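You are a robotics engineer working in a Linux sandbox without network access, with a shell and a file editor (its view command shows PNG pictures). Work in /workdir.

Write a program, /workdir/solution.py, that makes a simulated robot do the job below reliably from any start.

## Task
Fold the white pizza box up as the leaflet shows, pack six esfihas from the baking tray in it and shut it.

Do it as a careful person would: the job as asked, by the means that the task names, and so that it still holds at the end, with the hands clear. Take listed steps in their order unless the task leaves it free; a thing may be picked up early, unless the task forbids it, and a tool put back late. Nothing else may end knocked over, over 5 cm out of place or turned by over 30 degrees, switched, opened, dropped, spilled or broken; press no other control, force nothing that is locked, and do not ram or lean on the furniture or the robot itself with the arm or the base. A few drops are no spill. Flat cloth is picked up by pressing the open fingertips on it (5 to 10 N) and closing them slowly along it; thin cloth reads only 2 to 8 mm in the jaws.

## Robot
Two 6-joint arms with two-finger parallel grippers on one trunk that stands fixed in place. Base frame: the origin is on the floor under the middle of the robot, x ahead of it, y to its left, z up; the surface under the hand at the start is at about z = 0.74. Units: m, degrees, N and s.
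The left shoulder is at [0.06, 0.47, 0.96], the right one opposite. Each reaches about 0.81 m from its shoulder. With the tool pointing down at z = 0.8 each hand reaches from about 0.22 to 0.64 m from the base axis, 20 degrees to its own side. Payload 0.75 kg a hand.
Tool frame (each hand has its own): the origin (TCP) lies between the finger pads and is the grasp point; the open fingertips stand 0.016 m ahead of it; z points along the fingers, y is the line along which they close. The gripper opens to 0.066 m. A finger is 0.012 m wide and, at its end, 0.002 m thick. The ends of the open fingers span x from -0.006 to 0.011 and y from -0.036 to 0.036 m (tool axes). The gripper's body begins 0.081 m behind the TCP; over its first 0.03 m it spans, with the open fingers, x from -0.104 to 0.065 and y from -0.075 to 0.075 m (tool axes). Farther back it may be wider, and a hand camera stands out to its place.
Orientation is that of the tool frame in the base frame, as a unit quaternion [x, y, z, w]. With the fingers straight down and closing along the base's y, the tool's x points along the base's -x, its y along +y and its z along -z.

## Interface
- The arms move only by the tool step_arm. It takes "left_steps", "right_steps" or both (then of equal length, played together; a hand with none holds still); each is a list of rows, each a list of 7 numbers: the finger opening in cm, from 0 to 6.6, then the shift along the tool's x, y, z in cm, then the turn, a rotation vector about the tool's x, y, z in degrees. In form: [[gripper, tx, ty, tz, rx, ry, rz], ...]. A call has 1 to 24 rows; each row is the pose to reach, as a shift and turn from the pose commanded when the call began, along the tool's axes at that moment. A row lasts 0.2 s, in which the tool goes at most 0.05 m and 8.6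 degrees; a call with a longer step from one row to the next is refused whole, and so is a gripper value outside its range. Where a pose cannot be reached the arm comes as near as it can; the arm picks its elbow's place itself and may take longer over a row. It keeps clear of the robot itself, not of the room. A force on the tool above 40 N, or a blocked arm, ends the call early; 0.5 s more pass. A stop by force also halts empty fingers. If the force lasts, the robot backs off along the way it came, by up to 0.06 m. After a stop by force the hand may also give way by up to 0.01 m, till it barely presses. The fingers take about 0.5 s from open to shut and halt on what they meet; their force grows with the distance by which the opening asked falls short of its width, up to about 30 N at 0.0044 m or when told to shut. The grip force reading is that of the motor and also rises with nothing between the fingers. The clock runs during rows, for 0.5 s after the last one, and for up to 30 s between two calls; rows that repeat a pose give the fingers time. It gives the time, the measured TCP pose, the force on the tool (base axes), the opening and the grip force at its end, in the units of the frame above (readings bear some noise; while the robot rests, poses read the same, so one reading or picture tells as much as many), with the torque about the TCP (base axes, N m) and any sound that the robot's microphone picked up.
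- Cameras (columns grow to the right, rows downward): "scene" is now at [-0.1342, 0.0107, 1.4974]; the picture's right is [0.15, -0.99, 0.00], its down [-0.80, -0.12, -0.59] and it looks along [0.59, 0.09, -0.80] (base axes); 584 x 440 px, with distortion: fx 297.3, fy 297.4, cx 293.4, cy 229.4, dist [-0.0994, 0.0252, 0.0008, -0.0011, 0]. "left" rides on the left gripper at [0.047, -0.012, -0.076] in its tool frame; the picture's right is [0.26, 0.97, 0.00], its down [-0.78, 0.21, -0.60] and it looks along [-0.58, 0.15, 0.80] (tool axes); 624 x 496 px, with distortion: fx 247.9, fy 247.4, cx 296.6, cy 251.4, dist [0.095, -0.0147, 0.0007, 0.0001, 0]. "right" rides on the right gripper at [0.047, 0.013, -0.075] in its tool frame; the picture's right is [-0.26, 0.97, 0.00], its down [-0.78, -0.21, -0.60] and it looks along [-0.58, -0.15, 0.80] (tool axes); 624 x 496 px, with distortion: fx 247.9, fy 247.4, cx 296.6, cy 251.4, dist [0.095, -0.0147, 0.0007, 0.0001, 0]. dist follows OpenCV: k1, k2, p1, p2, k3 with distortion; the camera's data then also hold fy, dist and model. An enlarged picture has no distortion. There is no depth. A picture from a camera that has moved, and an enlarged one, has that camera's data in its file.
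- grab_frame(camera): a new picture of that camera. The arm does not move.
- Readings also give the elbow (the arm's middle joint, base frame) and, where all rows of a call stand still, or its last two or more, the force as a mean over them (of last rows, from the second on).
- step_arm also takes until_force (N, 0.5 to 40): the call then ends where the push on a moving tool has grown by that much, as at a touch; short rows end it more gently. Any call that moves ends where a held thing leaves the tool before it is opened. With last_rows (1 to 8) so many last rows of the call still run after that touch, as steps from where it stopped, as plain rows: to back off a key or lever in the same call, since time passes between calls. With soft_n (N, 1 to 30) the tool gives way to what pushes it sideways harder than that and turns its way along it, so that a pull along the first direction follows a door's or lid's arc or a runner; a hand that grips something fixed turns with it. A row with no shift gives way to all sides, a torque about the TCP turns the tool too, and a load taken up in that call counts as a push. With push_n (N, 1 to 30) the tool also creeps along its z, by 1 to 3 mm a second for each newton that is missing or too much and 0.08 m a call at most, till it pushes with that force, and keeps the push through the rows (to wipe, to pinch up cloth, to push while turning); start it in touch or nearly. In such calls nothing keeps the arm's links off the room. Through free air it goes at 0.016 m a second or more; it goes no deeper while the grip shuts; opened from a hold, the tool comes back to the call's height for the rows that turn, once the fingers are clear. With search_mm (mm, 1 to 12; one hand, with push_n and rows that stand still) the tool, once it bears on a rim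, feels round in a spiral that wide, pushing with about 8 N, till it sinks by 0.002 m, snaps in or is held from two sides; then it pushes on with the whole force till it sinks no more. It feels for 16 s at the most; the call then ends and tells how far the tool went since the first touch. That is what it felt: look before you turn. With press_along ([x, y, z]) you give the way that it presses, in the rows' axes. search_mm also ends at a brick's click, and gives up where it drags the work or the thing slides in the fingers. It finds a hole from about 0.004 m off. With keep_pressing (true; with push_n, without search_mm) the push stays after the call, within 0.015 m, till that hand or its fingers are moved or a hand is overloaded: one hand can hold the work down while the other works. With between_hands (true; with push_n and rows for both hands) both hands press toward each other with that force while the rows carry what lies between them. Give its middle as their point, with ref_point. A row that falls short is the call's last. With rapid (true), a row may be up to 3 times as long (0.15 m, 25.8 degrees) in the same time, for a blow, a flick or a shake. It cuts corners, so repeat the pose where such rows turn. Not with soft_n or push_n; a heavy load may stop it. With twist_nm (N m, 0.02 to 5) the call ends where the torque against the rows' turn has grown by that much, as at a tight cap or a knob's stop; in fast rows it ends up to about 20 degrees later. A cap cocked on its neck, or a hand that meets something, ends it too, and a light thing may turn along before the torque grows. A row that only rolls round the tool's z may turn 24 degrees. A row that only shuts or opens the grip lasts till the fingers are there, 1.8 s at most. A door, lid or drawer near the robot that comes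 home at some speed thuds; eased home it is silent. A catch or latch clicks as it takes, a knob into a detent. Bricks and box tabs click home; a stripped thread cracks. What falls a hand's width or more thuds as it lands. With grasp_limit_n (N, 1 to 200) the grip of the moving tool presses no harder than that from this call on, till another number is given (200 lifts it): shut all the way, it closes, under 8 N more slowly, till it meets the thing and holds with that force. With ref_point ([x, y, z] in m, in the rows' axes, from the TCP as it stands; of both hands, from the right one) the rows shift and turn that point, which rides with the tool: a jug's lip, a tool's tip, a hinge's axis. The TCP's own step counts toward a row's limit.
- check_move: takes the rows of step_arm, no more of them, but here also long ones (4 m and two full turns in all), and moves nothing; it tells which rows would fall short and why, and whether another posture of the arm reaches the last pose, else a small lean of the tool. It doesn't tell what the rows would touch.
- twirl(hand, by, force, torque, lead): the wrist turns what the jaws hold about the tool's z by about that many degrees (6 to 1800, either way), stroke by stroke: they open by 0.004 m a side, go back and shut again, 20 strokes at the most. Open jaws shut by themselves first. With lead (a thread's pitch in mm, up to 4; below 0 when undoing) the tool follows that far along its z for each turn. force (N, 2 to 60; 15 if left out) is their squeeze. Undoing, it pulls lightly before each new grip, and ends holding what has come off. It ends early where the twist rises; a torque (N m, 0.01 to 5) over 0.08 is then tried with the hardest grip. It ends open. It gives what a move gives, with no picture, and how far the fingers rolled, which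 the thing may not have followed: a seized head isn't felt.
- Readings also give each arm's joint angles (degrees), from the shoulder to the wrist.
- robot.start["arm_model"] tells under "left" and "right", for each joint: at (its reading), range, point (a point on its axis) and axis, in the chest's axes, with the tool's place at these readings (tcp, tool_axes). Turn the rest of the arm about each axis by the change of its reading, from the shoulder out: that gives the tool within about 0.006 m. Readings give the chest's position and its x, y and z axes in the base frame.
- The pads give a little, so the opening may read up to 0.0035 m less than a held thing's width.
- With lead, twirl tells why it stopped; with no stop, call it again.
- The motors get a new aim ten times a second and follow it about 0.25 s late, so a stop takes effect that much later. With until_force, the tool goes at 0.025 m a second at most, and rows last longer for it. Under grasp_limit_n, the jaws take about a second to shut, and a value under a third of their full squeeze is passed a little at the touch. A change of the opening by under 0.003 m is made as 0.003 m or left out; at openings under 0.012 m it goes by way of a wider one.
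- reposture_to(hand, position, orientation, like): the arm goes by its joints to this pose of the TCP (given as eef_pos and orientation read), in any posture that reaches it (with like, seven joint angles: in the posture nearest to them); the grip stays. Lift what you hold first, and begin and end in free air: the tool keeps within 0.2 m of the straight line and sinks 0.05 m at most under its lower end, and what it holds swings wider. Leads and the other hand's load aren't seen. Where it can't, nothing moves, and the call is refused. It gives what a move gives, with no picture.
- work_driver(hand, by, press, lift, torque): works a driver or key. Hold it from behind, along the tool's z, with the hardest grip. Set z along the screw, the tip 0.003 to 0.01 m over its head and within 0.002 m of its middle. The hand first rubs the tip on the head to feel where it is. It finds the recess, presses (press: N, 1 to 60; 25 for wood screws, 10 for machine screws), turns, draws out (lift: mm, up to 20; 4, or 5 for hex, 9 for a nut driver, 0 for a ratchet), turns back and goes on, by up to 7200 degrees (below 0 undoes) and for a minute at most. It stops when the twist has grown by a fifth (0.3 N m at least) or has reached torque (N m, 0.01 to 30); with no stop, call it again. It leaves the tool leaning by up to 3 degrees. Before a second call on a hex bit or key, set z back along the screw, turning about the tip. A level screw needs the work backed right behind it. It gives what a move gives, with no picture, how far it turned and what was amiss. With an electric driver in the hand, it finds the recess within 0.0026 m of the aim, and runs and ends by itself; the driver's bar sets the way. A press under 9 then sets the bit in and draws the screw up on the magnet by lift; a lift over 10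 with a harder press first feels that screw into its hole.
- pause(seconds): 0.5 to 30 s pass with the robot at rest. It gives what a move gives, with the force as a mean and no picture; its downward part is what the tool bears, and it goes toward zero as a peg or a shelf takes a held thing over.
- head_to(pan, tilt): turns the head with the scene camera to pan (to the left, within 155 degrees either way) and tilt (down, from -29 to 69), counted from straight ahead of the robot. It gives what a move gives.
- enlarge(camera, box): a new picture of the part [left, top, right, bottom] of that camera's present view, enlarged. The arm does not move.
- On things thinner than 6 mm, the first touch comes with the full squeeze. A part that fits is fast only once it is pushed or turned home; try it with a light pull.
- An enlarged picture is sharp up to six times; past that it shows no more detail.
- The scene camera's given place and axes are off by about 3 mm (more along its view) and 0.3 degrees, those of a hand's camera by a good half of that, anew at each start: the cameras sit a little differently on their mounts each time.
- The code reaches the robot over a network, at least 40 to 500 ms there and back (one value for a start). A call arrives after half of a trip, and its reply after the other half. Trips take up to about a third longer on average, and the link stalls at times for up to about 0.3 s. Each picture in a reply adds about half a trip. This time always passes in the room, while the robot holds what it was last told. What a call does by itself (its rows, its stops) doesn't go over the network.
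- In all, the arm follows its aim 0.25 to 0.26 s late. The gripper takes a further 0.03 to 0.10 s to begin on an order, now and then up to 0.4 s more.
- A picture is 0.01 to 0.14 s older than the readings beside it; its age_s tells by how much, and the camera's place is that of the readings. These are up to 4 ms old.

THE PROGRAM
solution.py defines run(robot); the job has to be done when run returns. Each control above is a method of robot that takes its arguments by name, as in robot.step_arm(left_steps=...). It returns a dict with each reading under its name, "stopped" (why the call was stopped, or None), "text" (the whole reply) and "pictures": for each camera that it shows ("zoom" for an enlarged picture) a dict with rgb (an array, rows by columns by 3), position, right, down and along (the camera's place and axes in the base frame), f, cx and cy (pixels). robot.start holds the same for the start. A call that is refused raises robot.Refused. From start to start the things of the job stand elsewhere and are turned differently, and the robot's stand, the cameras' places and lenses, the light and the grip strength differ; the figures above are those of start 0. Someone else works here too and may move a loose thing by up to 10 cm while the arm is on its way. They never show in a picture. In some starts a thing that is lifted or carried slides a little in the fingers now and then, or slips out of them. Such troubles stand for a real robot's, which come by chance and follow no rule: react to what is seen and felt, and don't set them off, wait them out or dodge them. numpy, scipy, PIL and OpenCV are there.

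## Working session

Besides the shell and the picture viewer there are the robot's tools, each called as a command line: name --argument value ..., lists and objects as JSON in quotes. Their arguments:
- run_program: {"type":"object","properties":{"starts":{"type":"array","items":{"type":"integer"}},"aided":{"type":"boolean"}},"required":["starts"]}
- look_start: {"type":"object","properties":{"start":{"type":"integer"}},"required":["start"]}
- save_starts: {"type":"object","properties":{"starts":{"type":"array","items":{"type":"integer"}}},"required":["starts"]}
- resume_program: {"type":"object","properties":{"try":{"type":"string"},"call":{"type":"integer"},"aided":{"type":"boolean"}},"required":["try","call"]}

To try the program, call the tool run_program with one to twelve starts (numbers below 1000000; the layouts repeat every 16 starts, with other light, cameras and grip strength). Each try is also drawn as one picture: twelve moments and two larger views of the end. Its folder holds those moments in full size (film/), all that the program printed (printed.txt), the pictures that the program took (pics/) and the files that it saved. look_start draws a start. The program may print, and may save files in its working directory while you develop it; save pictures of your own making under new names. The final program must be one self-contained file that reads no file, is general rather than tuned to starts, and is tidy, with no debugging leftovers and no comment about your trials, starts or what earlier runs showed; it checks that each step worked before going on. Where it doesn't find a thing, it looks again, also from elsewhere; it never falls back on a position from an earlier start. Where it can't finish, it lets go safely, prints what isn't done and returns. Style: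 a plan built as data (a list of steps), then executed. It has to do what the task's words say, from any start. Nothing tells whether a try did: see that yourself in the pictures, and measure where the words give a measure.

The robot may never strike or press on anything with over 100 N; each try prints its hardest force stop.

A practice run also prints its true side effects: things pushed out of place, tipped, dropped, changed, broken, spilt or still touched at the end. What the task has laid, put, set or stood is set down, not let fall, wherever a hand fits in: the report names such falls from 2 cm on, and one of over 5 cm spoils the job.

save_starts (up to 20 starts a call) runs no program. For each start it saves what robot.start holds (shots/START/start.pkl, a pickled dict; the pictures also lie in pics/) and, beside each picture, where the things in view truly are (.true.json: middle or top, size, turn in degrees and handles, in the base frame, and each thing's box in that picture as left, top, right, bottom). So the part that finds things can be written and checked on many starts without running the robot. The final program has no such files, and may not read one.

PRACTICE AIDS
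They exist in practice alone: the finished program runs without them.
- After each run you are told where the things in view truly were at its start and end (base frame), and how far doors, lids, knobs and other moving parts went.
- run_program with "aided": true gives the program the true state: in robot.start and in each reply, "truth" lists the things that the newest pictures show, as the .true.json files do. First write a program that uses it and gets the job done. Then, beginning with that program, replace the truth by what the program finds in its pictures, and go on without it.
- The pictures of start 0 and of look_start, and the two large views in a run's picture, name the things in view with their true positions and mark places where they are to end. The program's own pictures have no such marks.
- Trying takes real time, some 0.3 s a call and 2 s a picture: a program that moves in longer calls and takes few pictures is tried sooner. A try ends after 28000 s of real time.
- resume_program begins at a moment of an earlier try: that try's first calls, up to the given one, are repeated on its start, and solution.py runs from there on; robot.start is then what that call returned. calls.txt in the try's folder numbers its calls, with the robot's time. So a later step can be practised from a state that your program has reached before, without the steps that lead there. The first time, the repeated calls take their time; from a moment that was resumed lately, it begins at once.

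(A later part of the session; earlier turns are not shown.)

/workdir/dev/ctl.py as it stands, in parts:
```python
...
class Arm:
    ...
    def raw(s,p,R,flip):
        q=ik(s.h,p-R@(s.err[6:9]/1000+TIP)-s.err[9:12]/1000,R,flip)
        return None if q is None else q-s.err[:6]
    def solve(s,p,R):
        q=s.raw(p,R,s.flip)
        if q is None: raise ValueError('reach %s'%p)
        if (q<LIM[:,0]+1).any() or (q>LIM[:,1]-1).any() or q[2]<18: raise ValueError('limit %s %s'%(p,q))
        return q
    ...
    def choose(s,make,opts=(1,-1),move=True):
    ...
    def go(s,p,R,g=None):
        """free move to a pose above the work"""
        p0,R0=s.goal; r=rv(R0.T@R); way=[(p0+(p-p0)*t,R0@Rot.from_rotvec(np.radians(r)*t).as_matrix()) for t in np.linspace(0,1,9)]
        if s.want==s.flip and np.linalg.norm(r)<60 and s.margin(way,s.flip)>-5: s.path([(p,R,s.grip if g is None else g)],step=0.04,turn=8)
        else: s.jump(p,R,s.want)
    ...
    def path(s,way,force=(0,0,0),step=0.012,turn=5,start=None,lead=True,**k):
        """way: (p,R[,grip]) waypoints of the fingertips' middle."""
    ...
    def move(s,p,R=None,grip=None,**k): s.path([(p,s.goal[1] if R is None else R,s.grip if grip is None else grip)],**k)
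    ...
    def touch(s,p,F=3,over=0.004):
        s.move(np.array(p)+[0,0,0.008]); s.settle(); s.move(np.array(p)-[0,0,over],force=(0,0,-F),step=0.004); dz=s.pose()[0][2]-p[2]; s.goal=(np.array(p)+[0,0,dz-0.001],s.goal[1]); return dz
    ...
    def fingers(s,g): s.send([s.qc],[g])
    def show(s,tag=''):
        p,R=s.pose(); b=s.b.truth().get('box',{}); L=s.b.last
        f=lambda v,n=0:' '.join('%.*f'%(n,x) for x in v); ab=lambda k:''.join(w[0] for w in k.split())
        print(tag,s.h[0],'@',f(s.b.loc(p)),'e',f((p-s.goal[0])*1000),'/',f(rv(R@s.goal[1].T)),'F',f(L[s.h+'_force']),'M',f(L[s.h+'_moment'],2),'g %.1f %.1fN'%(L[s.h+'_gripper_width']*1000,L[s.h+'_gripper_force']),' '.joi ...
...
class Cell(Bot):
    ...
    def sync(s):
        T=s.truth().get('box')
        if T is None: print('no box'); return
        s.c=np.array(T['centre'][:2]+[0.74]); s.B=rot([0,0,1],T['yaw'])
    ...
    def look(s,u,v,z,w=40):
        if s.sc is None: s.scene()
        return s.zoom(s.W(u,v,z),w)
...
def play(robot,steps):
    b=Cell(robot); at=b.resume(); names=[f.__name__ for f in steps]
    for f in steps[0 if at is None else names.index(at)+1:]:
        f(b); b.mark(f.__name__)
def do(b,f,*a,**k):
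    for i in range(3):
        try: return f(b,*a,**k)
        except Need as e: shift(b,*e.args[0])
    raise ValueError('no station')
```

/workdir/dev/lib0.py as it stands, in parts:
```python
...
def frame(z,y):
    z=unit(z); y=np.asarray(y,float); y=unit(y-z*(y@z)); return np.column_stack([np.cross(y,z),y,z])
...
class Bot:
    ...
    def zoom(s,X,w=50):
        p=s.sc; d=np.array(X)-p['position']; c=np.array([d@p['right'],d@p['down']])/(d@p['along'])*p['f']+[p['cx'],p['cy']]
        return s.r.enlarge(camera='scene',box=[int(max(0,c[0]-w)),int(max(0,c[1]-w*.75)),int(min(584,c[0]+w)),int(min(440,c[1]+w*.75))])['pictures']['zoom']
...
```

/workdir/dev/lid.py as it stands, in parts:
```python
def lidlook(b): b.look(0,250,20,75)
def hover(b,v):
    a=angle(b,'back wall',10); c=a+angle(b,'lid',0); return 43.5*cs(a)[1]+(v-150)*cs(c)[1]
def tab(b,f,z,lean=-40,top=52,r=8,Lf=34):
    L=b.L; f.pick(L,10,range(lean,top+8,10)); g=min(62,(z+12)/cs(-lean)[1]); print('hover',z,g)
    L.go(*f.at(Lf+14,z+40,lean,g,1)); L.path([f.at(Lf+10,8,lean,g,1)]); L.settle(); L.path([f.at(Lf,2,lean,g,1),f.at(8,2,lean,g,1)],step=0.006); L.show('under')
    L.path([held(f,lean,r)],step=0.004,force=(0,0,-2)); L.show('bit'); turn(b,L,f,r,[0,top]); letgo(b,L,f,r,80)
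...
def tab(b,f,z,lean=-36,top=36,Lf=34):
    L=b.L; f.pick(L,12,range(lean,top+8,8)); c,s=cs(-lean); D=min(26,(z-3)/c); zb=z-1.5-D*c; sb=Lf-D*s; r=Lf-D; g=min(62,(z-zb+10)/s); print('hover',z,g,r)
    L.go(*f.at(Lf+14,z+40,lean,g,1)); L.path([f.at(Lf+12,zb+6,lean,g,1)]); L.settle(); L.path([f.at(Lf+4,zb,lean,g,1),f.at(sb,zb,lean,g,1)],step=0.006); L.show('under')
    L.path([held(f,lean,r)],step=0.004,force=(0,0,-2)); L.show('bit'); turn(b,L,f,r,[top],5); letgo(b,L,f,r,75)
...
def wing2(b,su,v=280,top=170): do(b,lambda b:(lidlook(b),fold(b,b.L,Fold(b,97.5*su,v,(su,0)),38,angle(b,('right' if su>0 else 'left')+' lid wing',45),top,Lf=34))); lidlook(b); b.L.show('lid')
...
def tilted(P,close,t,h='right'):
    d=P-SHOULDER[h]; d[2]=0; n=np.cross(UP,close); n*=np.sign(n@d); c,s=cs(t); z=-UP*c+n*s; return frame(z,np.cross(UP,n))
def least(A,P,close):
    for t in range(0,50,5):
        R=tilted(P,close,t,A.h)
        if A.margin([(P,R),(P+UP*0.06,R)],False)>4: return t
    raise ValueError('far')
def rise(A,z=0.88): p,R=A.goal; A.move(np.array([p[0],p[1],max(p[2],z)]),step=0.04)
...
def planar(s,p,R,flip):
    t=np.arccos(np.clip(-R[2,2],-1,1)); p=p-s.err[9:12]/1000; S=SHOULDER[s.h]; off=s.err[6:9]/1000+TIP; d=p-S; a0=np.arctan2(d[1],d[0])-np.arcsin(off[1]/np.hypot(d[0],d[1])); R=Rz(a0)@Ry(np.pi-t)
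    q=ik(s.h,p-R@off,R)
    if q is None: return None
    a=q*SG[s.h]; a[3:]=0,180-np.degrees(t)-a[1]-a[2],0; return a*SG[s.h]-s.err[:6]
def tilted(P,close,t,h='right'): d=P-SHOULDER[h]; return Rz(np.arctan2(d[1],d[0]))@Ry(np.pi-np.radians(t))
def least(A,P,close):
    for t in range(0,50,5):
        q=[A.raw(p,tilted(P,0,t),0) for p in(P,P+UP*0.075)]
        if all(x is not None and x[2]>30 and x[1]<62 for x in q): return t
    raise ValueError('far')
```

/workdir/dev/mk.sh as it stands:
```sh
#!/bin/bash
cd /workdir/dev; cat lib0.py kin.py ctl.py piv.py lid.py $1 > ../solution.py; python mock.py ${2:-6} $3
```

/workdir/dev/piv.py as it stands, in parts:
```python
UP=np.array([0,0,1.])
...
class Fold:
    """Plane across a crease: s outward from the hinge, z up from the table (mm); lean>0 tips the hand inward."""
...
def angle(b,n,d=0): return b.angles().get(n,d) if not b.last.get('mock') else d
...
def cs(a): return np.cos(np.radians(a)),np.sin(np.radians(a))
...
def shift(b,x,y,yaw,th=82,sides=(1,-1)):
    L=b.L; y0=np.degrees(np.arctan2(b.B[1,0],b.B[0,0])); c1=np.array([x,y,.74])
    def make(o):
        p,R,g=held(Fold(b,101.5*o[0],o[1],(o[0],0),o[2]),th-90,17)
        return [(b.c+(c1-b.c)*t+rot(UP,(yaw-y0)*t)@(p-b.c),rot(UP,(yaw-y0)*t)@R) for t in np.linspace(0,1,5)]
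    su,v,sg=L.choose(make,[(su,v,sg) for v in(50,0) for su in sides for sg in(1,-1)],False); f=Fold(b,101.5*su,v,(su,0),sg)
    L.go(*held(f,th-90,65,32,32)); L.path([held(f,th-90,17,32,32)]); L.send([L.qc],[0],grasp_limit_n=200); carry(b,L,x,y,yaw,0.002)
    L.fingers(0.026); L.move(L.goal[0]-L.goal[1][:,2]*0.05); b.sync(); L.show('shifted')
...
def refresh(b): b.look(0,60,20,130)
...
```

resume_program --try "064_start6" --call 478 --aided true

```text
start 6: the program ran to its end; ended at 967 s after 62 calls; force stops 0; side effects: none; picture: runs/066_start6/film.png
truly, at the start (base frame, m): white pizza box middle [0.413, 0.142, 0.741], turned 1.0 degrees; esfiha middle [0.474, -0.345, 0.753], turned 1.0 degrees; white pizza box inside top [0.412, 0.144, 0.743], turned 1.0 degrees; esfiha middle [0.397, -0.318, 0.753], turned 51.0 degrees; esfiha middle [0.502, -0.268, 0.753], turned -99.0 degrees; esfiha middle [0.452, -0.163, 0.753], turned -149.0 degrees; esfiha middle [0.424, -0.24, 0.753], turned -49.0 degrees; esfiha middle [0.529, -0.19, 0.753], turned 161.0 degrees; white pizza box front wall middle [0.415, 0.014, 0.741], turned to -0.0 degrees (shut 90.0, open 0.0); white pizza box left front ear middle [0.292, 0.01, 0.741], turned to 0.0 degrees (shut 90.0, open 0.0); white pizza box wall top middle [0.416, -0.011, 0.741], turned to 0.0 degrees (shut 90.0, open 0.0); white pizza box inner wall middle [0.416, -0.035, 0.741], turned to 0.0 degrees (shut 90.0, open 0.0); white pizza box left side middle [0.289, 0.14, 0.741], turned to 0.0 degrees (shut 90.0, open 0.0); white pizza box right front ear middle [0.538, 0.014, 0.741], turned to 0.0 degrees (shut 90.0, open 0.0); white pizza box right side middle [0.536, 0.145, 0.741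], turned to 0.0 degrees (shut 90.0, open 0.0); baking tray middle [0.463, -0.254, 0.744], turned 161.0 degrees
truly, at the end (base frame, m): white pizza box middle [0.329, 0.06, 0.741], turned -2.0 degrees; esfiha middle [0.374, 0.123, 0.752], turned -127.0 degrees; white pizza box inside top [0.329, 0.062, 0.743], turned -2.0 degrees; esfiha middle [0.287, 0.125, 0.752], turned -163.0 degrees; esfiha middle [0.371, 0.064, 0.752], turned -20.0 degrees; esfiha middle [0.281, 0.066, 0.752], turned -58.0 degrees; esfiha middle [0.37, 0.008, 0.752], turned 83.0 degrees; esfiha middle [0.278, 0.007, 0.752], turned 50.0 degrees; white pizza box lid flap middle [0.341, 0.408, 0.791], turned to 91.2 degrees (shut 90.0, open 0.0); baking tray middle [0.463, -0.254, 0.744], turned 160.0 degrees; white pizza box lid middle [0.338, 0.31, 0.762], turned to -2.7 degrees (shut 90.0, open 0.0); white pizza box left lid wing middle [0.225, 0.316, 0.768], turned to 22.7 degrees (shut 90.0, open 0.0); white pizza box right lid wing middle [0.435, 0.307, 0.779], turned to 88.7 degrees (shut 90.0, open 0.0); white pizza box wall top middle [0.325, -0.043, 0.785], turned to 87.4 degrees (shut 90.0, open 0.0); white pizza box front wall middle [0.325, -0.047, 0.763], turned to 89.3 degrees (shut 90.0, open 0.0); white pizza box inner wall middle [0.325, -0.039, 0.764], turned to 91.7 degrees (shut 90.0, open 0.0)
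truly, parts that move: white pizza box front wall turns from 90 (shut) to 0 (open) degrees: -0 at the start, -0 to 89.3 on the way, 89.3 at the end; white pizza box left front ear turns from 90 (shut) to 0 (open) degrees: 0 at the start, 0 to 0 on the way, 0 at the end; white pizza box wall top turns from 90 (shut) to 0 (open) degrees: 0 at the start, 0 to 87.4 on the way, 87.4 at the end; white pizza box inner wall turns from 90 (shut) to 0 (open) degrees: 0 at the start, 0 to 91.7 on the way, 91.7 at the end; white pizza box left side turns from 90 (shut) to 0 (open) degrees: 0 at the start, 0 to 90.5 on the way, 89.7 at the end; white pizza box right front ear turns from 90 (shut) to 0 (open) degrees: 0 at the start, 0 to 0 on the way, 0 at the end; white pizza box right side turns from 90 (shut) to 0 (open) degrees: 0 at the start, 0 to 88.9 on the way, 88.9 at the end; white pizza box lid flap turns from 90 (shut) to 0 (open) degrees: 91.3 at the start, 91.2 to 91.3 on the way, 91.2 at the end
choose 12 -1 0
shifted l @ 111 52 68 e 0 -1 0 / 0 0 0 F -0 0 -4 M -0.11 -0.03 -0.08 g 26.1 0.0N rs=89 rbe=86 bw=10 wt=87 iw=92 rlw=89 fw=89 lbe=85 box 339 59 741 -1.0  
MARK moveP clock 854.6
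[array([42., 64., 12.]), array([-45.,  63.,  12.]), array([41.,  5., 12.]), array([-49.,   4.,  12.]), array([ 42., -51.,  12.]), array([-50., -55.,  12.])]
packed l @ -43 389 210 e 1 -0 0 / 0 0 0 F 1 0 -0 M 0.01 0.03 0.00 g 26.1 0.0N lf=91 l=-3 llw=23 rlw=89 wt=87 fw=89 iw=92 box 329 60 741 -2.0  
MARK packA clock 966.6
```

```bash
cd /workdir; sed -n 479,492p runs/066_start6/calls.txt; ls runs/066_start6/film runs/066_start6/pics; python3 - <<'E'
from PIL import Image
import glob
f=sorted(glob.glob('/workdir/runs/066_start6/pics/*zoom.png'))
f=[sorted(glob.glob('/workdir/runs/066_start6/film/*'))[6],f[0],f[1],f[-1]]
W=Image.new('RGB',(1200,900))
for i,x in enumerate(f): W.paste(Image.open(x).convert('RGB').resize((600,450)).point(lambda v:255*(v/255)**0.7),((i%2)*600,(i//2)*450))
W.save('/tmp/a.png')
E
```

```text
479 839.7 s step_arm
480 839.9 s grab_frame
481 840.2 s enlarge
482 843.0 s reposture_to
483 845.0 s step_arm
484 846.1 s step_arm
485 851.5 s step_arm
486 852.6 s step_arm
487 854.6 s step_arm
488 856.0 s step_arm
489 858.5 s reposture_to
490 858.8 s enlarge
491 861.9 s step_arm
492 864.2 s step_arm
runs/066_start6/film:
00_838s.png
01_838s.png
02_840s.png
03_840s.png
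04_840s.png
05_886s.png
06_886s.png
07_935s.png
08_935s.png
09_935s.png
10_967s.png
11_967s.png

runs/066_start6/pics:
552_zoom.json
552_zoom.png
554_scene.json
554_scene.png
555_zoom.json
555_zoom.png
564_zoom.json
564_zoom.png
571_zoom.json
571_zoom.png
579_zoom.json
579_zoom.png
586_zoom.json
586_zoom.png
593_zoom.json
593_zoom.png
600_zoom.json
600_zoom.png
607_zoom.json
607_zoom.png
615_zoom.json
615_zoom.png
616_zoom.json
616_zoom.png
```

View /tmp/a.png

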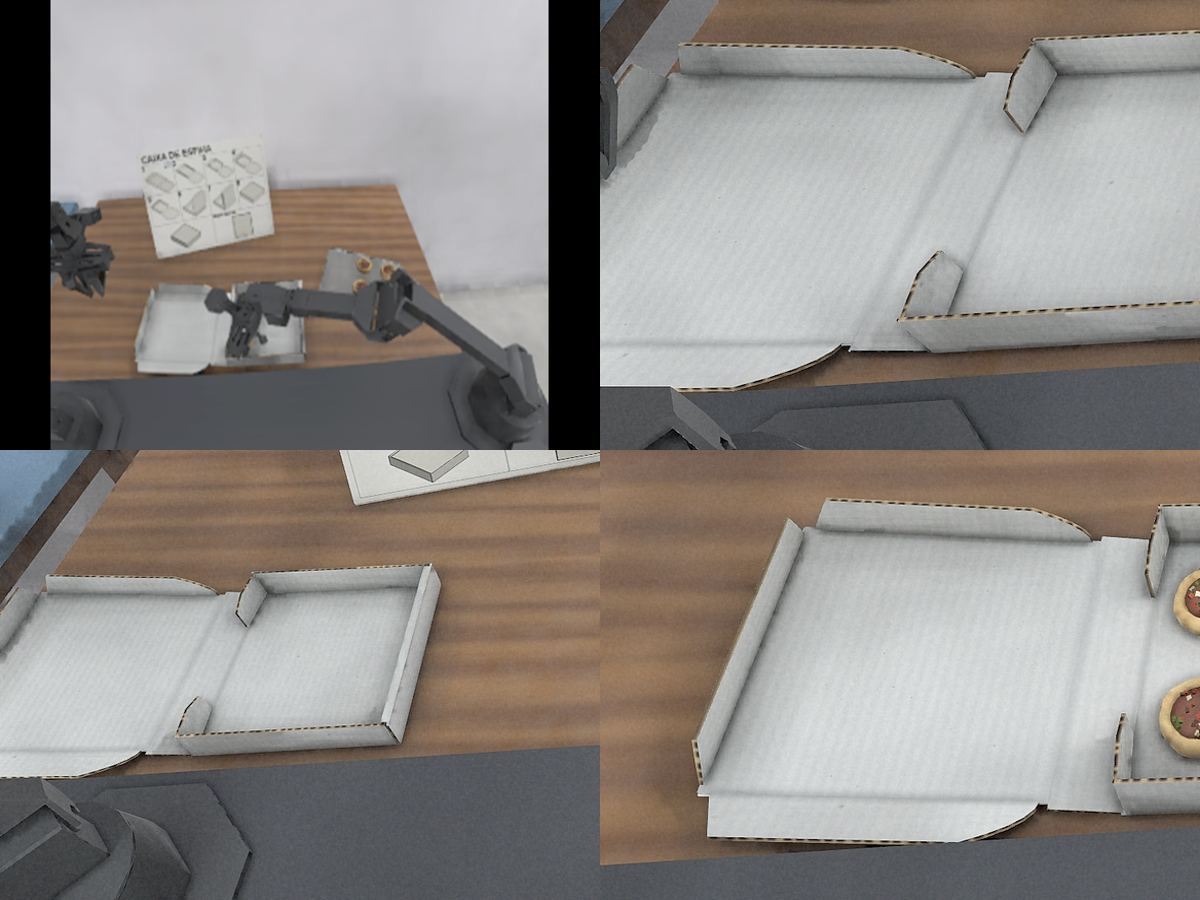

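```bash
cd /workdir/dev
cat >> lid.py <<'E'
def wing1(b,su,v=280):
    def op(b): lidlook(b); c,s=cs(angle(b,('right' if su>0 else 'left')+' lid wing',0)); tab(b,Fold(b,97.5*su,v,(su,0)),hover(b,v)+34*s,Lf=34*c)
    rise(b.L); do(b,op); lidlook(b); b.L.show('lid')
def lidpose(b,al,be,d,off,tilt,sg,g=0.05):
    P=np.array([106.5,1.5])+43.5*np.array(cs(al)); c,s=cs(al+be); P=P+d*np.array([c,s])+off*np.array([s,-c]); c,s=cs(tilt)
    return b.W(0,*P),frame(-UP*c-b.B[:,1]*s,b.B[:,0]*sg),g
def close(b):
    L=b.L; rise(L); lidlook(b); b.sync(); a0=angle(b,'back wall',9)-2
    way=lambda o:[lidpose(b,a0,0,225,18,50,o),lidpose(b,a0,0,185,18,50,o)]+[lidpose(b,a,0,185,np.interp(a,[10,36],[12,3]),50,o) for a in range(20,91,10)]+[lidpose(b,90,a,180,3,np.interp(a,[0,90],[50,20]),o) for a in range(10,91,10)]
    o=L.choose(lambda o:[w[:2] for w in way(o)],move=False); W=way(o)
    L.go(W[0][0]+UP*0.1,W[0][1],0.05); L.path(W[:2]); L.show('under')
    for i,j in((2,5),(5,8),(8,10),(10,13),(13,15),(15,17),(17,18),(18,19)): L.path(W[i:j],step=0.015); b.look(0,60,70,110); L.show('lid %d'%j)
    L.move(W[-1][0]-UP*0.003,force=(0,0,-5)); L.show('press'); b.look(0,0,40,70); L.move(W[-1][0]+UP*0.015); L.show('ease'); L.move(W[-1][0]+UP*0.1); b.look(0,0,40,70); L.show('off')
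E
cat > e22.py <<'E'
def packA(b): pass
def wingC(b): refresh(b); shift(b,0.31,0.44,-22); wing1(b,-1); wing2(b,-1)
def moveP(b): rise(b.L); refresh(b); shift(b,0.34,0.14,0); lidlook(b); b.L.show('lid')
def closeA(b): close(b)
def run(robot): play(robot,[packA,wingC,moveP,closeA])
E
./mk.sh e22.py 6 0.33,0.06,0; tail -1 ../runs/066_start6/calls.txt
```

```text
mock ok, calls 57 ['14 -1 0', '0 0 0', 'station [  0.34   0.43 -20.  ] 18.0', '15 0 0', '15 0 0', '11 -1 0', '15 0 0', '15 -1 0']
540 967.1 s enlarge
```

resume_program --try "066_start6" --call 540 --aided true

```text
start 6: the program ran to its end; ended at 1047 s after 46 calls; force stops 1, the hardest at 60 N; side effects: none; picture: runs/067_start6/film.png
truly, at the start (base frame, m): white pizza box middle [0.413, 0.142, 0.741], turned 1.0 degrees; esfiha middle [0.474, -0.345, 0.753], turned 1.0 degrees; white pizza box inside top [0.412, 0.144, 0.743], turned 1.0 degrees; esfiha middle [0.397, -0.318, 0.753], turned 51.0 degrees; esfiha middle [0.502, -0.268, 0.753], turned -99.0 degrees; esfiha middle [0.452, -0.163, 0.753], turned -149.0 degrees; esfiha middle [0.424, -0.24, 0.753], turned -49.0 degrees; esfiha middle [0.529, -0.19, 0.753], turned 161.0 degrees; white pizza box front wall middle [0.415, 0.014, 0.741], turned to -0.0 degrees (shut 90.0, open 0.0); white pizza box left front ear middle [0.292, 0.01, 0.741], turned to 0.0 degrees (shut 90.0, open 0.0); white pizza box wall top middle [0.416, -0.011, 0.741], turned to 0.0 degrees (shut 90.0, open 0.0); white pizza box inner wall middle [0.416, -0.035, 0.741], turned to 0.0 degrees (shut 90.0, open 0.0); white pizza box left side middle [0.289, 0.14, 0.741], turned to 0.0 degrees (shut 90.0, open 0.0); white pizza box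 right front ear middle [0.538, 0.014, 0.741], turned to 0.0 degrees (shut 90.0, open 0.0); white pizza box right side middle [0.536, 0.145, 0.741], turned to 0.0 degrees (shut 90.0, open 0.0); baking tray middle [0.463, -0.254, 0.744], turned 161.0 degrees
truly, at the end (base frame, m): white pizza box middle [0.344, 0.145, 0.741], turned 0.0 degrees; esfiha middle [0.388, 0.209, 0.752], turned -120.0 degrees; white pizza box inside top [0.344, 0.147, 0.743], turned 0.0 degrees; esfiha middle [0.3, 0.211, 0.752], turned -163.0 degrees; esfiha middle [0.386, 0.151, 0.752], turned -19.0 degrees; esfiha middle [0.296, 0.151, 0.752], turned -54.0 degrees; esfiha middle [0.387, 0.096, 0.752], turned 84.0 degrees; esfiha middle [0.295, 0.092, 0.752], turned 51.0 degrees; white pizza box lid flap middle [0.347, 0.497, 0.759], turned to 91.2 degrees (shut 90.0, open 0.0); white pizza box lid middle [0.346, 0.396, 0.742], turned to -1.6 degrees (shut 90.0, open 0.0); white pizza box right lid wing middle [0.443, 0.398, 0.759], turned to 88.7 degrees (shut 90.0, open 0.0); white pizza box left lid wing middle [0.249, 0.4, 0.759], turned to 90.0 degrees (shut 90.0, open 0.0); baking tray middle [0.463, -0.254, 0.744], turned 160.0 degrees; white pizza box back wall middle [0.345, 0.273, 0.742], turned to 1.4 degrees (shut 90.0, open 0.0); white pizza box right back ear middle [0.422, 0.249, 0.763], turned to 85.4 degrees (shut 90.0, open 0.0); white pizza box left back ear middle [0.267, 0.251, 0.763], turned to 85.3 degrees (shut 90.0, open 0.0)
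truly, parts that move: white pizza box front wall turns from 90 (shut) to 0 (open) degrees: -0 at the start, -0 to 89.3 on the way, 89.3 at the end; white pizza box left front ear turns from 90 (shut) to 0 (open) degrees: 0 at the start, 0 to 0 on the way, 0 at the end; white pizza box wall top turns from 90 (shut) to 0 (open) degrees: 0 at the start, 0 to 87.4 on the way, 87.3 at the end; white pizza box inner wall turns from 90 (shut) to 0 (open) degrees: 0 at the start, 0 to 91.7 on the way, 91.7 at the end; white pizza box left side turns from 90 (shut) to 0 (open) degrees: 0 at the start, 0 to 90.5 on the way, 89.6 at the end; white pizza box right front ear turns from 90 (shut) to 0 (open) degrees: 0 at the start, 0 to 0 on the way, 0 at the end; white pizza box right side turns from 90 (shut) to 0 (open) degrees: 0 at the start, 0 to 88.9 on the way, 88.8 at the end; white pizza box lid flap turns from 90 (shut) to 0 (open) degrees: 91.3 at the start, 91.2 to 91.3 on the way, 91.2 at the end
choose 13 -1 0
shifted l @ 108 52 69 e 0 -0 1 / -0 0 0 F 2 1 -4 M 0.02 0.04 0.03 g 25.7 0.1N rs=89 rbe=86 bw=10 wt=87 iw=92 rlw=89 lbe=85 fw=89 ls=90 box 312 437 741 -22.0  
choose 2 0 0
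hover 29.531348105306648 55.35089852434743 8.0
under l @ -94 280 22 e 0 0 -1 / 0 0 -0 F -3 -4 3 M -0.01 -0.04 -0.17 g 55.8 0.0N llw=23 l=-3 lf=91 lbe=85 bw=10 rlw=89 rbe=86 box 312 437 741 -22.0  
bit l @ -102 280 6 e 0 -0 -2 / 0 0 -0 F 0 -2 3 M -0.16 -0.09 -0.08 g 3.0 21.4N llw=56 l=-4 lf=91 lbe=85 bw=6 rlw=89 rbe=85 box 312 436 741 -21.0  
turn 36 l @ -93 282 6 e 1 2 -2 / -1 -1 0 F -7 -3 7 M -0.42 -0.98 -0.26 g 8.6 21.3N llw=106 lf=91 lbe=85 rlw=89 rbe=85 box 316 432 743 -22.0 1 
off l @ -114 284 64 e 1 -1 -0 / 0 0 -0 F -0 -0 -5 M 0.04 -0.05 -0.05 g 16.2 0.1N llw=49 lf=91 lbe=85 bw=7 rlw=89 rbe=85 box 311 432 741 -22.0  
lid l @ -114 284 64 e 1 -1 -0 / 0 0 -0 F -0 -0 -5 M 0.04 -0.05 -0.05 g 16.2 0.1N llw=49 lf=91 lbe=85 bw=7 rlw=89 rbe=85 box 311 432 741 -22.0  
choose 13 0 0
fold l=45 g=32 l @ -68 281 8 e 2 -0 -2 / -0 -1 -1 F -7 -4 29 M -0.33 0.15 -0.21 g 23.8 0.0N llw=135 lf=91 rlw=89 lbe=85 rbe=85 box 311 433 742 -22.0  
[-20.  20.] [-38.   4.]
fold l=10 g=20 l @ -69 280 2 e 0 -0 1 / 0 -0 -0 F 2 2 15 M -0.04 0.17 -0.04 g 15.2 0.0N llw=172 lf=91 rlw=89 lbe=85 rbe=85 box 311 433 742 -22.0  
[-21.   7.] [-36.   4.]
off l @ -99 280 56 e -0 -0 -0 / -0 0 -0 F 1 -1 -4 M 0.08 -0.02 0.07 g 66.0 0.0N llw=90 lf=91 lbe=85 rlw=89 rbe=85 box 311 432 741 -22.0  
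lid l @ -99 280 56 e -0 -0 -0 / -0 0 -0 F 1 -1 -4 M 0.08 -0.02 0.07 g 66.0 0.0N llw=90 lf=91 lbe=85 rlw=89 rbe=85 box 311 432 741 -22.0  
MARK wingC clock 1024.1
choose 15 0 0
shifted l @ 106 44 68 e -1 -1 0 / 0 -0 -0 F 0 0 -3 M -0.10 -0.02 -0.04 g 25.7 0.2N rs=89 rbe=85 wt=87 iw=92 fw=89 lbe=85 rlw=89 box 344 145 741 0.0  
lid l @ 106 44 68 e -1 -1 0 / 0 -0 -0 F 0 0 -3 M -0.10 -0.02 -0.04 g 25.7 0.2N rs=89 rbe=85 wt=87 iw=92 fw=89 lbe=85 rlw=89 box 344 145 741 0.0  
MARK moveP clock 1039.4
choose 15 -1 0
['stopped in row 11 (left hand): the force on the tool passed its limit at 60 N (the readings are from after the stop); the commanded pose is now the 
STOP l @ 3 376 7 e 3 41 26 / -0 1 1 F -0 -1 6 M 0.87 0.17 0.21 g 49.8 0.0N lf=91 l=-2 rlw=89 llw=90 rbe=85 lbe=85 box 344 145 741 0.0
```

```bash
cd /workdir/dev; cat >> lid.py <<'E'
def liftlid(b,top=50):
    L=b.L; rise(L); lidlook(b); b.sync(); a0=angle(b,'back wall',1)-1
    def at(a,o,g,r=14):
        c,s=cs(a); P=np.array([106.5,1.5])+244*np.array([c,s])+r*np.array([-s,c]); return b.W(0,*P),frame(-UP*c+b.B[:,1]*s,b.B[:,1]*c*o+UP*s*o),g/1000
    o=L.choose(lambda o:[at(a,o,0)[:2] for a in range(0,top+6,8)],move=False)
    L.go(*at(a0,o,30,70)); L.path([at(a0,o,30)]); L.fingers(0); l0=a0
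    for l in(top/2,top): L.path([at(a,o,0) for a in np.linspace(l0,l,5)[1:]],step=0.015); l0=l; b.look(0,150,70,110); L.show('lift %d'%l)
    L.path([at(a,o,0) for a in np.linspace(top,top*.45,5)[1:]],step=0.015); L.path([at(top*.45,o,24)]); L.path([at(top*.45,o,24,60)]); b.look(0,150,70,110); L.show('off')
E
sed -i "s/way=lambda o:\[lidpose(b,a0,0,225,18,50,o),lidpose(b,a0,0,185,18,50,o)\]+\[lidpose(b,a,0,185,np.interp(a,\[10,36\],\[12,3\]),50,o) for a in range(20,91,10)\]/way=lambda o:[lidpose(b,a0,0,235,18,50,o),lidpose(b,a0,0,185,18,50,o)]+[lidpose(b,a,0,185,np.interp(a,[10,36],[12,3]),50,o) for a in np.linspace(a0+8,90,8)]/" lid.py
python3 - <<'E'
s=open('ctl.py').read()
s=s.replace("        q=s.raw(p,R,s.flip)\n        if q is None: raise ValueError('reach","        if p[2]<0.73: raise ValueError('low %s'%p)\n        q=s.raw(p,R,s.flip)\n        if q is None: raise ValueError('reach")
open('ctl.py','w').write(s)
E
cat > e22.py <<'E'
def moveP(b): pass
def liftA(b): liftlid(b)
def closeA(b): close(b)
def run(robot): play(robot,[moveP,liftA,closeA])
E
sed -i "s/a0=angle(b,'back wall',9)-2/a0=angle(b,'back wall',20)-2/" lid.py
./mk.sh e22.py 6 0.344,0.145,0; grep -n "1039\.[0-9]" ../runs/067_start6/calls.txt
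```

```text
mock ok, calls 23 ['15 0 0', '15 0 0']
580:580 1039.4 s step_arm
581:581 1039.7 s enlarge
```

resume_program --try "067_start6" --call 581 --aided true

```text
start 6: the program crashed; ended at 1063 s after 17 calls; force stops 0; side effects: none; picture: runs/068_start6/film.png
truly, at the start (base frame, m): white pizza box middle [0.413, 0.142, 0.741], turned 1.0 degrees; esfiha middle [0.474, -0.345, 0.753], turned 1.0 degrees; white pizza box inside top [0.412, 0.144, 0.743], turned 1.0 degrees; esfiha middle [0.397, -0.318, 0.753], turned 51.0 degrees; esfiha middle [0.502, -0.268, 0.753], turned -99.0 degrees; esfiha middle [0.452, -0.163, 0.753], turned -149.0 degrees; esfiha middle [0.424, -0.24, 0.753], turned -49.0 degrees; esfiha middle [0.529, -0.19, 0.753], turned 161.0 degrees; white pizza box front wall middle [0.415, 0.014, 0.741], turned to -0.0 degrees (shut 90.0, open 0.0); white pizza box left front ear middle [0.292, 0.01, 0.741], turned to 0.0 degrees (shut 90.0, open 0.0); white pizza box wall top middle [0.416, -0.011, 0.741], turned to 0.0 degrees (shut 90.0, open 0.0); white pizza box inner wall middle [0.416, -0.035, 0.741], turned to 0.0 degrees (shut 90.0, open 0.0); white pizza box left side middle [0.289, 0.14, 0.741], turned to 0.0 degrees (shut 90.0, open 0.0); white pizza box right front ear middle [0.538, 0.014, 0.741], turned to 0.0 degrees (shut 90.0, open 0.0); white pizza box right side middle [0.536, 0.145, 0.741], turned to 0.0 degrees (shut 90.0, open 0.0); baking tray middle [0.463, -0.254, 0.744], turned 161.0 degrees
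truly, at the end (base frame, m): white pizza box middle [0.342, 0.142, 0.741], turned 0.0 degrees; esfiha middle [0.386, 0.206, 0.752], turned -120.0 degrees; white pizza box inside top [0.342, 0.143, 0.743], turned 0.0 degrees; esfiha middle [0.298, 0.207, 0.752], turned -162.0 degrees; esfiha middle [0.385, 0.148, 0.752], turned -19.0 degrees; esfiha middle [0.294, 0.147, 0.752], turned -54.0 degrees; esfiha middle [0.385, 0.093, 0.752], turned 84.0 degrees; esfiha middle [0.294, 0.089, 0.752], turned 51.0 degrees; white pizza box lid flap middle [0.344, 0.494, 0.759], turned to 90.0 degrees (shut 90.0, open 0.0); white pizza box lid middle [0.344, 0.393, 0.742], turned to -3.0 degrees (shut 90.0, open 0.0); white pizza box left lid wing middle [0.247, 0.397, 0.759], turned to 90.0 degrees (shut 90.0, open 0.0); white pizza box right lid wing middle [0.441, 0.396, 0.759], turned to 88.7 degrees (shut 90.0, open 0.0); baking tray middle [0.463, -0.254, 0.744], turned 160.0 degrees; white pizza box back wall middle [0.343, 0.27, 0.742], turned to 2.5 degrees (shut 90.0, open 0.0); white pizza box left back ear middle [0.265, 0.247, 0.763], turned to 85.3 degrees (shut 90.0, open 0.0); white pizza box right back ear middle [0.42, 0.246, 0.763], turned to 85.4 degrees (shut 90.0, open 0.0)
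truly, parts that move: white pizza box front wall turns from 90 (shut) to 0 (open) degrees: -0 at the start, -0 to 89.3 on the way, 89.3 at the end; white pizza box left front ear turns from 90 (shut) to 0 (open) degrees: 0 at the start, 0 to 0 on the way, 0 at the end; white pizza box wall top turns from 90 (shut) to 0 (open) degrees: 0 at the start, 0 to 87.4 on the way, 87.3 at the end; white pizza box inner wall turns from 90 (shut) to 0 (open) degrees: 0 at the start, 0 to 91.7 on the way, 91.7 at the end; white pizza box left side turns from 90 (shut) to 0 (open) degrees: 0 at the start, 0 to 0 on the way, 0 at the end; white pizza box right front ear turns from 90 (shut) to 0 (open) degrees: 0 at the start, 0 to 0 on the way, 0 at the end; white pizza box right side turns from 90 (shut) to 0 (open) degrees: 0 at the start, 0 to 88.9 on the way, 88.8 at the end; white pizza box lid flap turns from 90 (shut) to 0 (open) degrees: 91.2 at the start, 89.2 to 91.2 on the way, 90 at the end
choose 15 0 0
lift 25 l @ -1 321 117 e -1 -1 -0 / -0 0 -0 F 0 1 -4 M -0.10 0.14 -0.02 g 2.0 21.1N lf=89 l=4 rlw=89 llw=90 bw=21 rbe=85 lbe=85 box 342 141 742 0.0  
lift 50 l @ -2 253 197 e -2 1 -0 / -0 0 0 F -4 5 -1 M -0.12 0.02 -0.07 g 2.0 21.2N lf=89 l=11 rlw=89 llw=90 bw=38 rbe=85 lbe=85 box 342 141 743 0.0 1 
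off l @ 0 309 149 e 0 -0 -1 / 0 0 0 F 0 1 -4 M 0.02 -0.07 0.04 g 24.1 0.1N lf=90 l=-3 rlw=89 llw=90 bw=2 rbe=85 lbe=85 box 342 142 741 0.0  
MARK liftA clock 1058.5
choose 15 -1 0
Traceback (most recent call last):
  File "solution.py", line 586, in run
    def run(robot): play(robot,[moveP,liftA,closeA])
                    ~~~~^^^^^^^^^^^^^^^^^^^^^^^^^^^^
  File "solution.py", line 195, in play
    f(b); b.mark(f.__name__)
    ~^^^
  File "solution.py", line 585, in closeA
    def closeA(b): close(b)
                   ~~~~~^^^
  File "solution.py", line 572, in close
    L.go(W[0][0]+UP*0.1,W[0][1],0.05); L.path(W[:2]); L.show('under')
                                       ~~~~~~^^^^^^^
  File "solution.py", line 142, in path
    for i in range(1,n+1): D.append(s.solve(p0+(p-p0)*i/n,R0@Rot.from_rotvec(np.radians(r)*i/n).as_matrix())); G.append(g0+(g-g0)*i/n)
                                    ~~~~~~~^^^^^^^^^^^^^^^^^^^^^^^^^^^^^^^^^^^^^^^^^^^^^^^^^^^^^^^^^^^^^^^^^
  File "solution.py", line 88, in solve
    if p[2]<0.73: raise ValueError('low %s'%p)
                  ^^^^^^^^^^^^^^^^^^^^^^^^^^^^
ValueError: low [0.342      0.52714647 0.72593103]
```

```bash
cd /workdir/dev; sed -i 's/def liftA(b): liftlid(b)/def liftA(b): liftlid(b,76)/' e22.py; ./mk.sh e22.py 6 0.344,0.145,0
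```

```text
mock ok, calls 23 ['-1 0 0', '15 0 0']
```

resume_program --try "067_start6" --call 581 --aided true

```text
start 6: the program ran to its end; ended at 1096 s after 39 calls; force stops 0; side effects: none; picture: runs/069_start6/film.png
truly, at the start (base frame, m): white pizza box middle [0.413, 0.142, 0.741], turned 1.0 degrees; esfiha middle [0.474, -0.345, 0.753], turned 1.0 degrees; white pizza box inside top [0.412, 0.144, 0.743], turned 1.0 degrees; esfiha middle [0.397, -0.318, 0.753], turned 51.0 degrees; esfiha middle [0.502, -0.268, 0.753], turned -99.0 degrees; esfiha middle [0.452, -0.163, 0.753], turned -149.0 degrees; esfiha middle [0.424, -0.24, 0.753], turned -49.0 degrees; esfiha middle [0.529, -0.19, 0.753], turned 161.0 degrees; white pizza box front wall middle [0.415, 0.014, 0.741], turned to -0.0 degrees (shut 90.0, open 0.0); white pizza box left front ear middle [0.292, 0.01, 0.741], turned to 0.0 degrees (shut 90.0, open 0.0); white pizza box wall top middle [0.416, -0.011, 0.741], turned to 0.0 degrees (shut 90.0, open 0.0); white pizza box inner wall middle [0.416, -0.035, 0.741], turned to 0.0 degrees (shut 90.0, open 0.0); white pizza box left side middle [0.289, 0.14, 0.741], turned to 0.0 degrees (shut 90.0, open 0.0); white pizza box right front ear middle [0.538, 0.014, 0.741], turned to 0.0 degrees (shut 90.0, open 0.0); white pizza box right side middle [0.536, 0.145, 0.741], turned to 0.0 degrees (shut 90.0, open 0.0); baking tray middle [0.463, -0.254, 0.744], turned 161.0 degrees
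truly, at the end (base frame, m): white pizza box middle [0.342, 0.094, 0.741], turned 0.0 degrees; esfiha middle [0.386, 0.159, 0.752], turned -119.0 degrees; white pizza box inside top [0.342, 0.096, 0.743], turned 0.0 degrees; esfiha middle [0.298, 0.16, 0.752], turned -162.0 degrees; esfiha middle [0.385, 0.101, 0.752], turned -19.0 degrees; esfiha middle [0.294, 0.101, 0.752], turned -54.0 degrees; esfiha middle [0.385, 0.046, 0.752], turned 84.0 degrees; esfiha middle [0.294, 0.042, 0.752], turned 51.0 degrees; white pizza box wall top middle [0.342, -0.009, 0.785], turned to 87.3 degrees (shut 90.0, open 0.0); white pizza box inner wall middle [0.342, -0.005, 0.764], turned to 91.7 degrees (shut 90.0, open 0.0); white pizza box front wall middle [0.342, -0.012, 0.763], turned to 89.3 degrees (shut 90.0, open 0.0); white pizza box right side middle [0.444, 0.094, 0.763], turned to 88.9 degrees (shut 90.0, open 0.0); white pizza box left side middle [0.24, 0.095, 0.763], turned to 89.6 degrees (shut 90.0, open 0.0); white pizza box right front ear middle [0.417, -0.009, 0.764], turned to 89.5 degrees (shut 90.0, open 0.0); white pizza box left front ear middle [0.267, -0.009, 0.763], turned to 89.5 degrees (shut 90.0, open 0.0); white pizza box right back ear middle [0.42, 0.199, 0.763], turned to 85.8 degrees (shut 90.0, open 0.0)
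truly, parts that move: white pizza box front wall turns from 90 (shut) to 0 (open) degrees: -0 at the start, -0 to 89.3 on the way, 89.3 at the end; white pizza box left front ear turns from 90 (shut) to 0 (open) degrees: 0 at the start, 0 to 89.5 on the way, 89.5 at the end; white pizza box wall top turns from 90 (shut) to 0 (open) degrees: 0 at the start, 0 to 87.3 on the way, 87.3 at the end; white pizza box inner wall turns from 90 (shut) to 0 (open) degrees: 0 at the start, 0 to 91.7 on the way, 91.7 at the end; white pizza box left side turns from 90 (shut) to 0 (open) degrees: 0 at the start, 0 to 89.6 on the way, 89.6 at the end; white pizza box right front ear turns from 90 (shut) to 0 (open) degrees: 0 at the start, 0 to 89.5 on the way, 89.5 at the end; white pizza box right side turns from 90 (shut) to 0 (open) degrees: 0 at the start, 0 to 88.9 on the way, 88.9 at the end; white pizza box right back ear turns from 90 (shut) to 0 (open) degrees: 85.4 at the start, 85.4 to 85.8 on the way, 85.8 at the end
choose -2 0 0
lift 38 l @ 0 290 162 e 0 -1 -0 / -0 0 0 F -5 4 -0 M -0.12 -0.08 -0.18 g 2.0 21.1N lf=89 l=8 rlw=89 llw=90 bw=30 rbe=85 lbe=85 box 343 141 742 0.0  
lift 76 l @ -2 152 242 e -2 1 -0 / -0 0 0 F -4 7 -0 M -0.13 -0.10 -0.08 g 2.0 21.2N lf=103 l=12 rlw=89 llw=90 bw=43 rbe=85 lbe=86 box 343 87 754 1.0 7 
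off l @ -0 274 188 e -0 -0 -0 / 0 -0 0 F 1 1 -4 M 0.00 -0.10 0.02 g 24.1 0.1N lf=89 l=-4 rlw=89 llw=90 bw=7 rbe=85 lbe=86 box 343 142 741 0.0  
MARK liftA clock 1061.2
choose 15 -1 0
under l @ 3 341 6 e 3 5 3 / 0 -1 1 F 2 5 -0 M 0.04 0.10 0.03 g 50.2 0.0N lf=89 l=-4 rlw=89 llw=90 bw=7 rbe=85 lbe=86 box 342 130 741 -1.0  
lid 5 l @ -2 296 129 e -2 0 -1 / 0 0 -0 F 4 3 -4 M 0.16 -0.07 -0.08 g 50.2 0.1N lf=89 l=6 rlw=89 llw=90 bw=30 rbe=85 lbe=86 box 341 124 741 0.0  
lid 8 l @ 0 196 211 e 0 1 -1 / -0 0 -0 F -0 2 -5 M 0.00 -0.02 -0.19 g 50.2 0.0N lf=90 l=9 rlw=89 llw=90 bw=44 rbe=86 lbe=86 box 342 97 741 0.0  
lid 10 l @ -1 111 229 e -1 1 -1 / -0 -0 -0 F -5 2 -0 M 0.07 -0.06 -0.16 g 50.2 0.1N lbe=86 bw=8 rbe=86 l=-4 llw=90 rlw=89 lf=90 box 342 94 741 0.0  
lid 13 l @ -1 19 202 e -1 -0 -0 / -0 -0 0 F -5 4 -0 M -0.09 0.02 -0.07 g 50.2 0.0N lbe=86 rbe=86 bw=8 ls=90 rs=89 wt=87 iw=92 box 342 94 741 0.0  
lid 15 l @ -0 -28 164 e -0 1 1 / -0 -0 0 F -4 5 -0 M -0.05 -0.02 -0.03 g 50.2 0.1N ls=90 wt=87 rs=89 rbe=86 lbe=86 iw=92 bw=8 fw=89 box 342 94 741 0.0  
lid 17 l @ 0 -60 109 e 0 1 -0 / 0 -0 0 F -4 6 1 M -0.01 0.04 -0.05 g 50.2 0.0N wt=87 iw=92 rs=89 fw=89 ls=90 rfe=90 rbe=86 lbe=86 box 342 94 741 0.0  
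lid 18 l @ -0 -70 81 e -0 1 2 / -0 -0 -0 F -4 5 0 M 0.00 0.05 -0.05 g 50.2 0.1N wt=87 iw=92 fw=89 rs=89 ls=90 rfe=90 rbe=86 lbe=86 box 342 94 741 0.0  
lid 19 l @ -1 -73 49 e -1 0 1 / -0 -0 0 F -4 6 2 M 0.01 0.01 -0.05 g 50.2 0.1N wt=87 iw=92 fw=89 ls=90 rs=89 rfe=90 lbe=86 rbe=86 box 342 94 741 0.0  
press l @ -2 -72 42 e -2 1 -3 / 0 0 -0 F -2 0 3 M 0.05 0.07 -0.02 g 50.2 0.0N wt=87 iw=92 fw=89 ls=90 rs=89 rfe=90 lbe=86 rbe=86 box 342 94 741 0.0  
ease l @ -0 -73 63 e -0 0 0 / 0 0 0 F -0 -1 -4 M -0.07 -0.02 -0.04 g 50.2 0.0N wt=87 iw=92 fw=89 ls=90 rs=89 rfe=90 lfe=90 rbe=86 box 342 94 741 0.0  
off l @ 1 -73 148 e 1 1 -0 / 0 -0 0 F -0 0 -4 M -0.07 -0.01 -0.05 g 50.2 0.1N wt=87 iw=92 fw=89 rs=89 ls=90 rfe=90 lfe=90 rbe=86 box 342 94 741 0.0  
MARK closeA clock 1095.7
```

```bash
cd /workdir/dev
cat >> lid.py <<'E'
def close(b):
    L=b.L; A=b.R; A.raw=lambda *a:planar(A,*a); A.margin=lambda *a:9; rise(L); lidlook(b); b.sync(); a0=angle(b,'back wall',20)-3
    P=b.W(0,-103,47); R=tilted(P,0,max(25,least(A,P,0))); A.go(P+UP*0.06,R,0.012); A.touch(P,2); A.move(P,force=(0,0,-10)); A.show('hold')
    way=lambda o:[lidpose(b,a0,0,235,16,50,o),lidpose(b,a0,0,185,16,50,o)]+[lidpose(b,a,0,185,np.interp(a,[10,36],[12,3]),50,o) for a in np.linspace(a0+8,90,8)]+[lidpose(b,90,a,180,3,np.interp(a,[0,90],[50,20]),o) for a in range(10,91,10)]
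    o=L.choose(lambda o:[w[:2] for w in way(o)],move=False); W=way(o)
    L.go(W[0][0]+UP*0.1,W[0][1],0.05); L.path(W[:2]); L.show('under')
    for i,j in((2,8),(8,10),(10,13),(13,16),(16,17),(17,18),(18,19)):
        if i==13: A.move(P+UP*0.02-b.B[:,1]*0.01); A.move(P+UP*0.05-b.B[:,1]*0.15,step=0.03); b.look(0,60,70,110); b.sync(); W=way(o)
        L.path(W[i:j],step=0.015); b.look(0,60,70,110); L.show('lid %d'%j)
    L.move(W[-1][0]-UP*0.003,force=(0,0,-5)); L.show('press'); b.look(0,0,40,70); L.move(W[-1][0]+UP*0.015); L.show('ease'); L.move(W[-1][0]+UP*0.1); b.look(0,0,40,70); L.show('off')
E
cat > e22.py <<'E'
def closeA(b): pass
def closeB(b): close(b)
def run(robot): play(robot,[closeA,closeB])
E
./mk.sh e22.py 6 0.342,0.094,0; tail -1 ../runs/069_start6/calls.txt
```

```text
mock ok, calls 22 ['15 0 0']
620 1096.0 s enlarge
```

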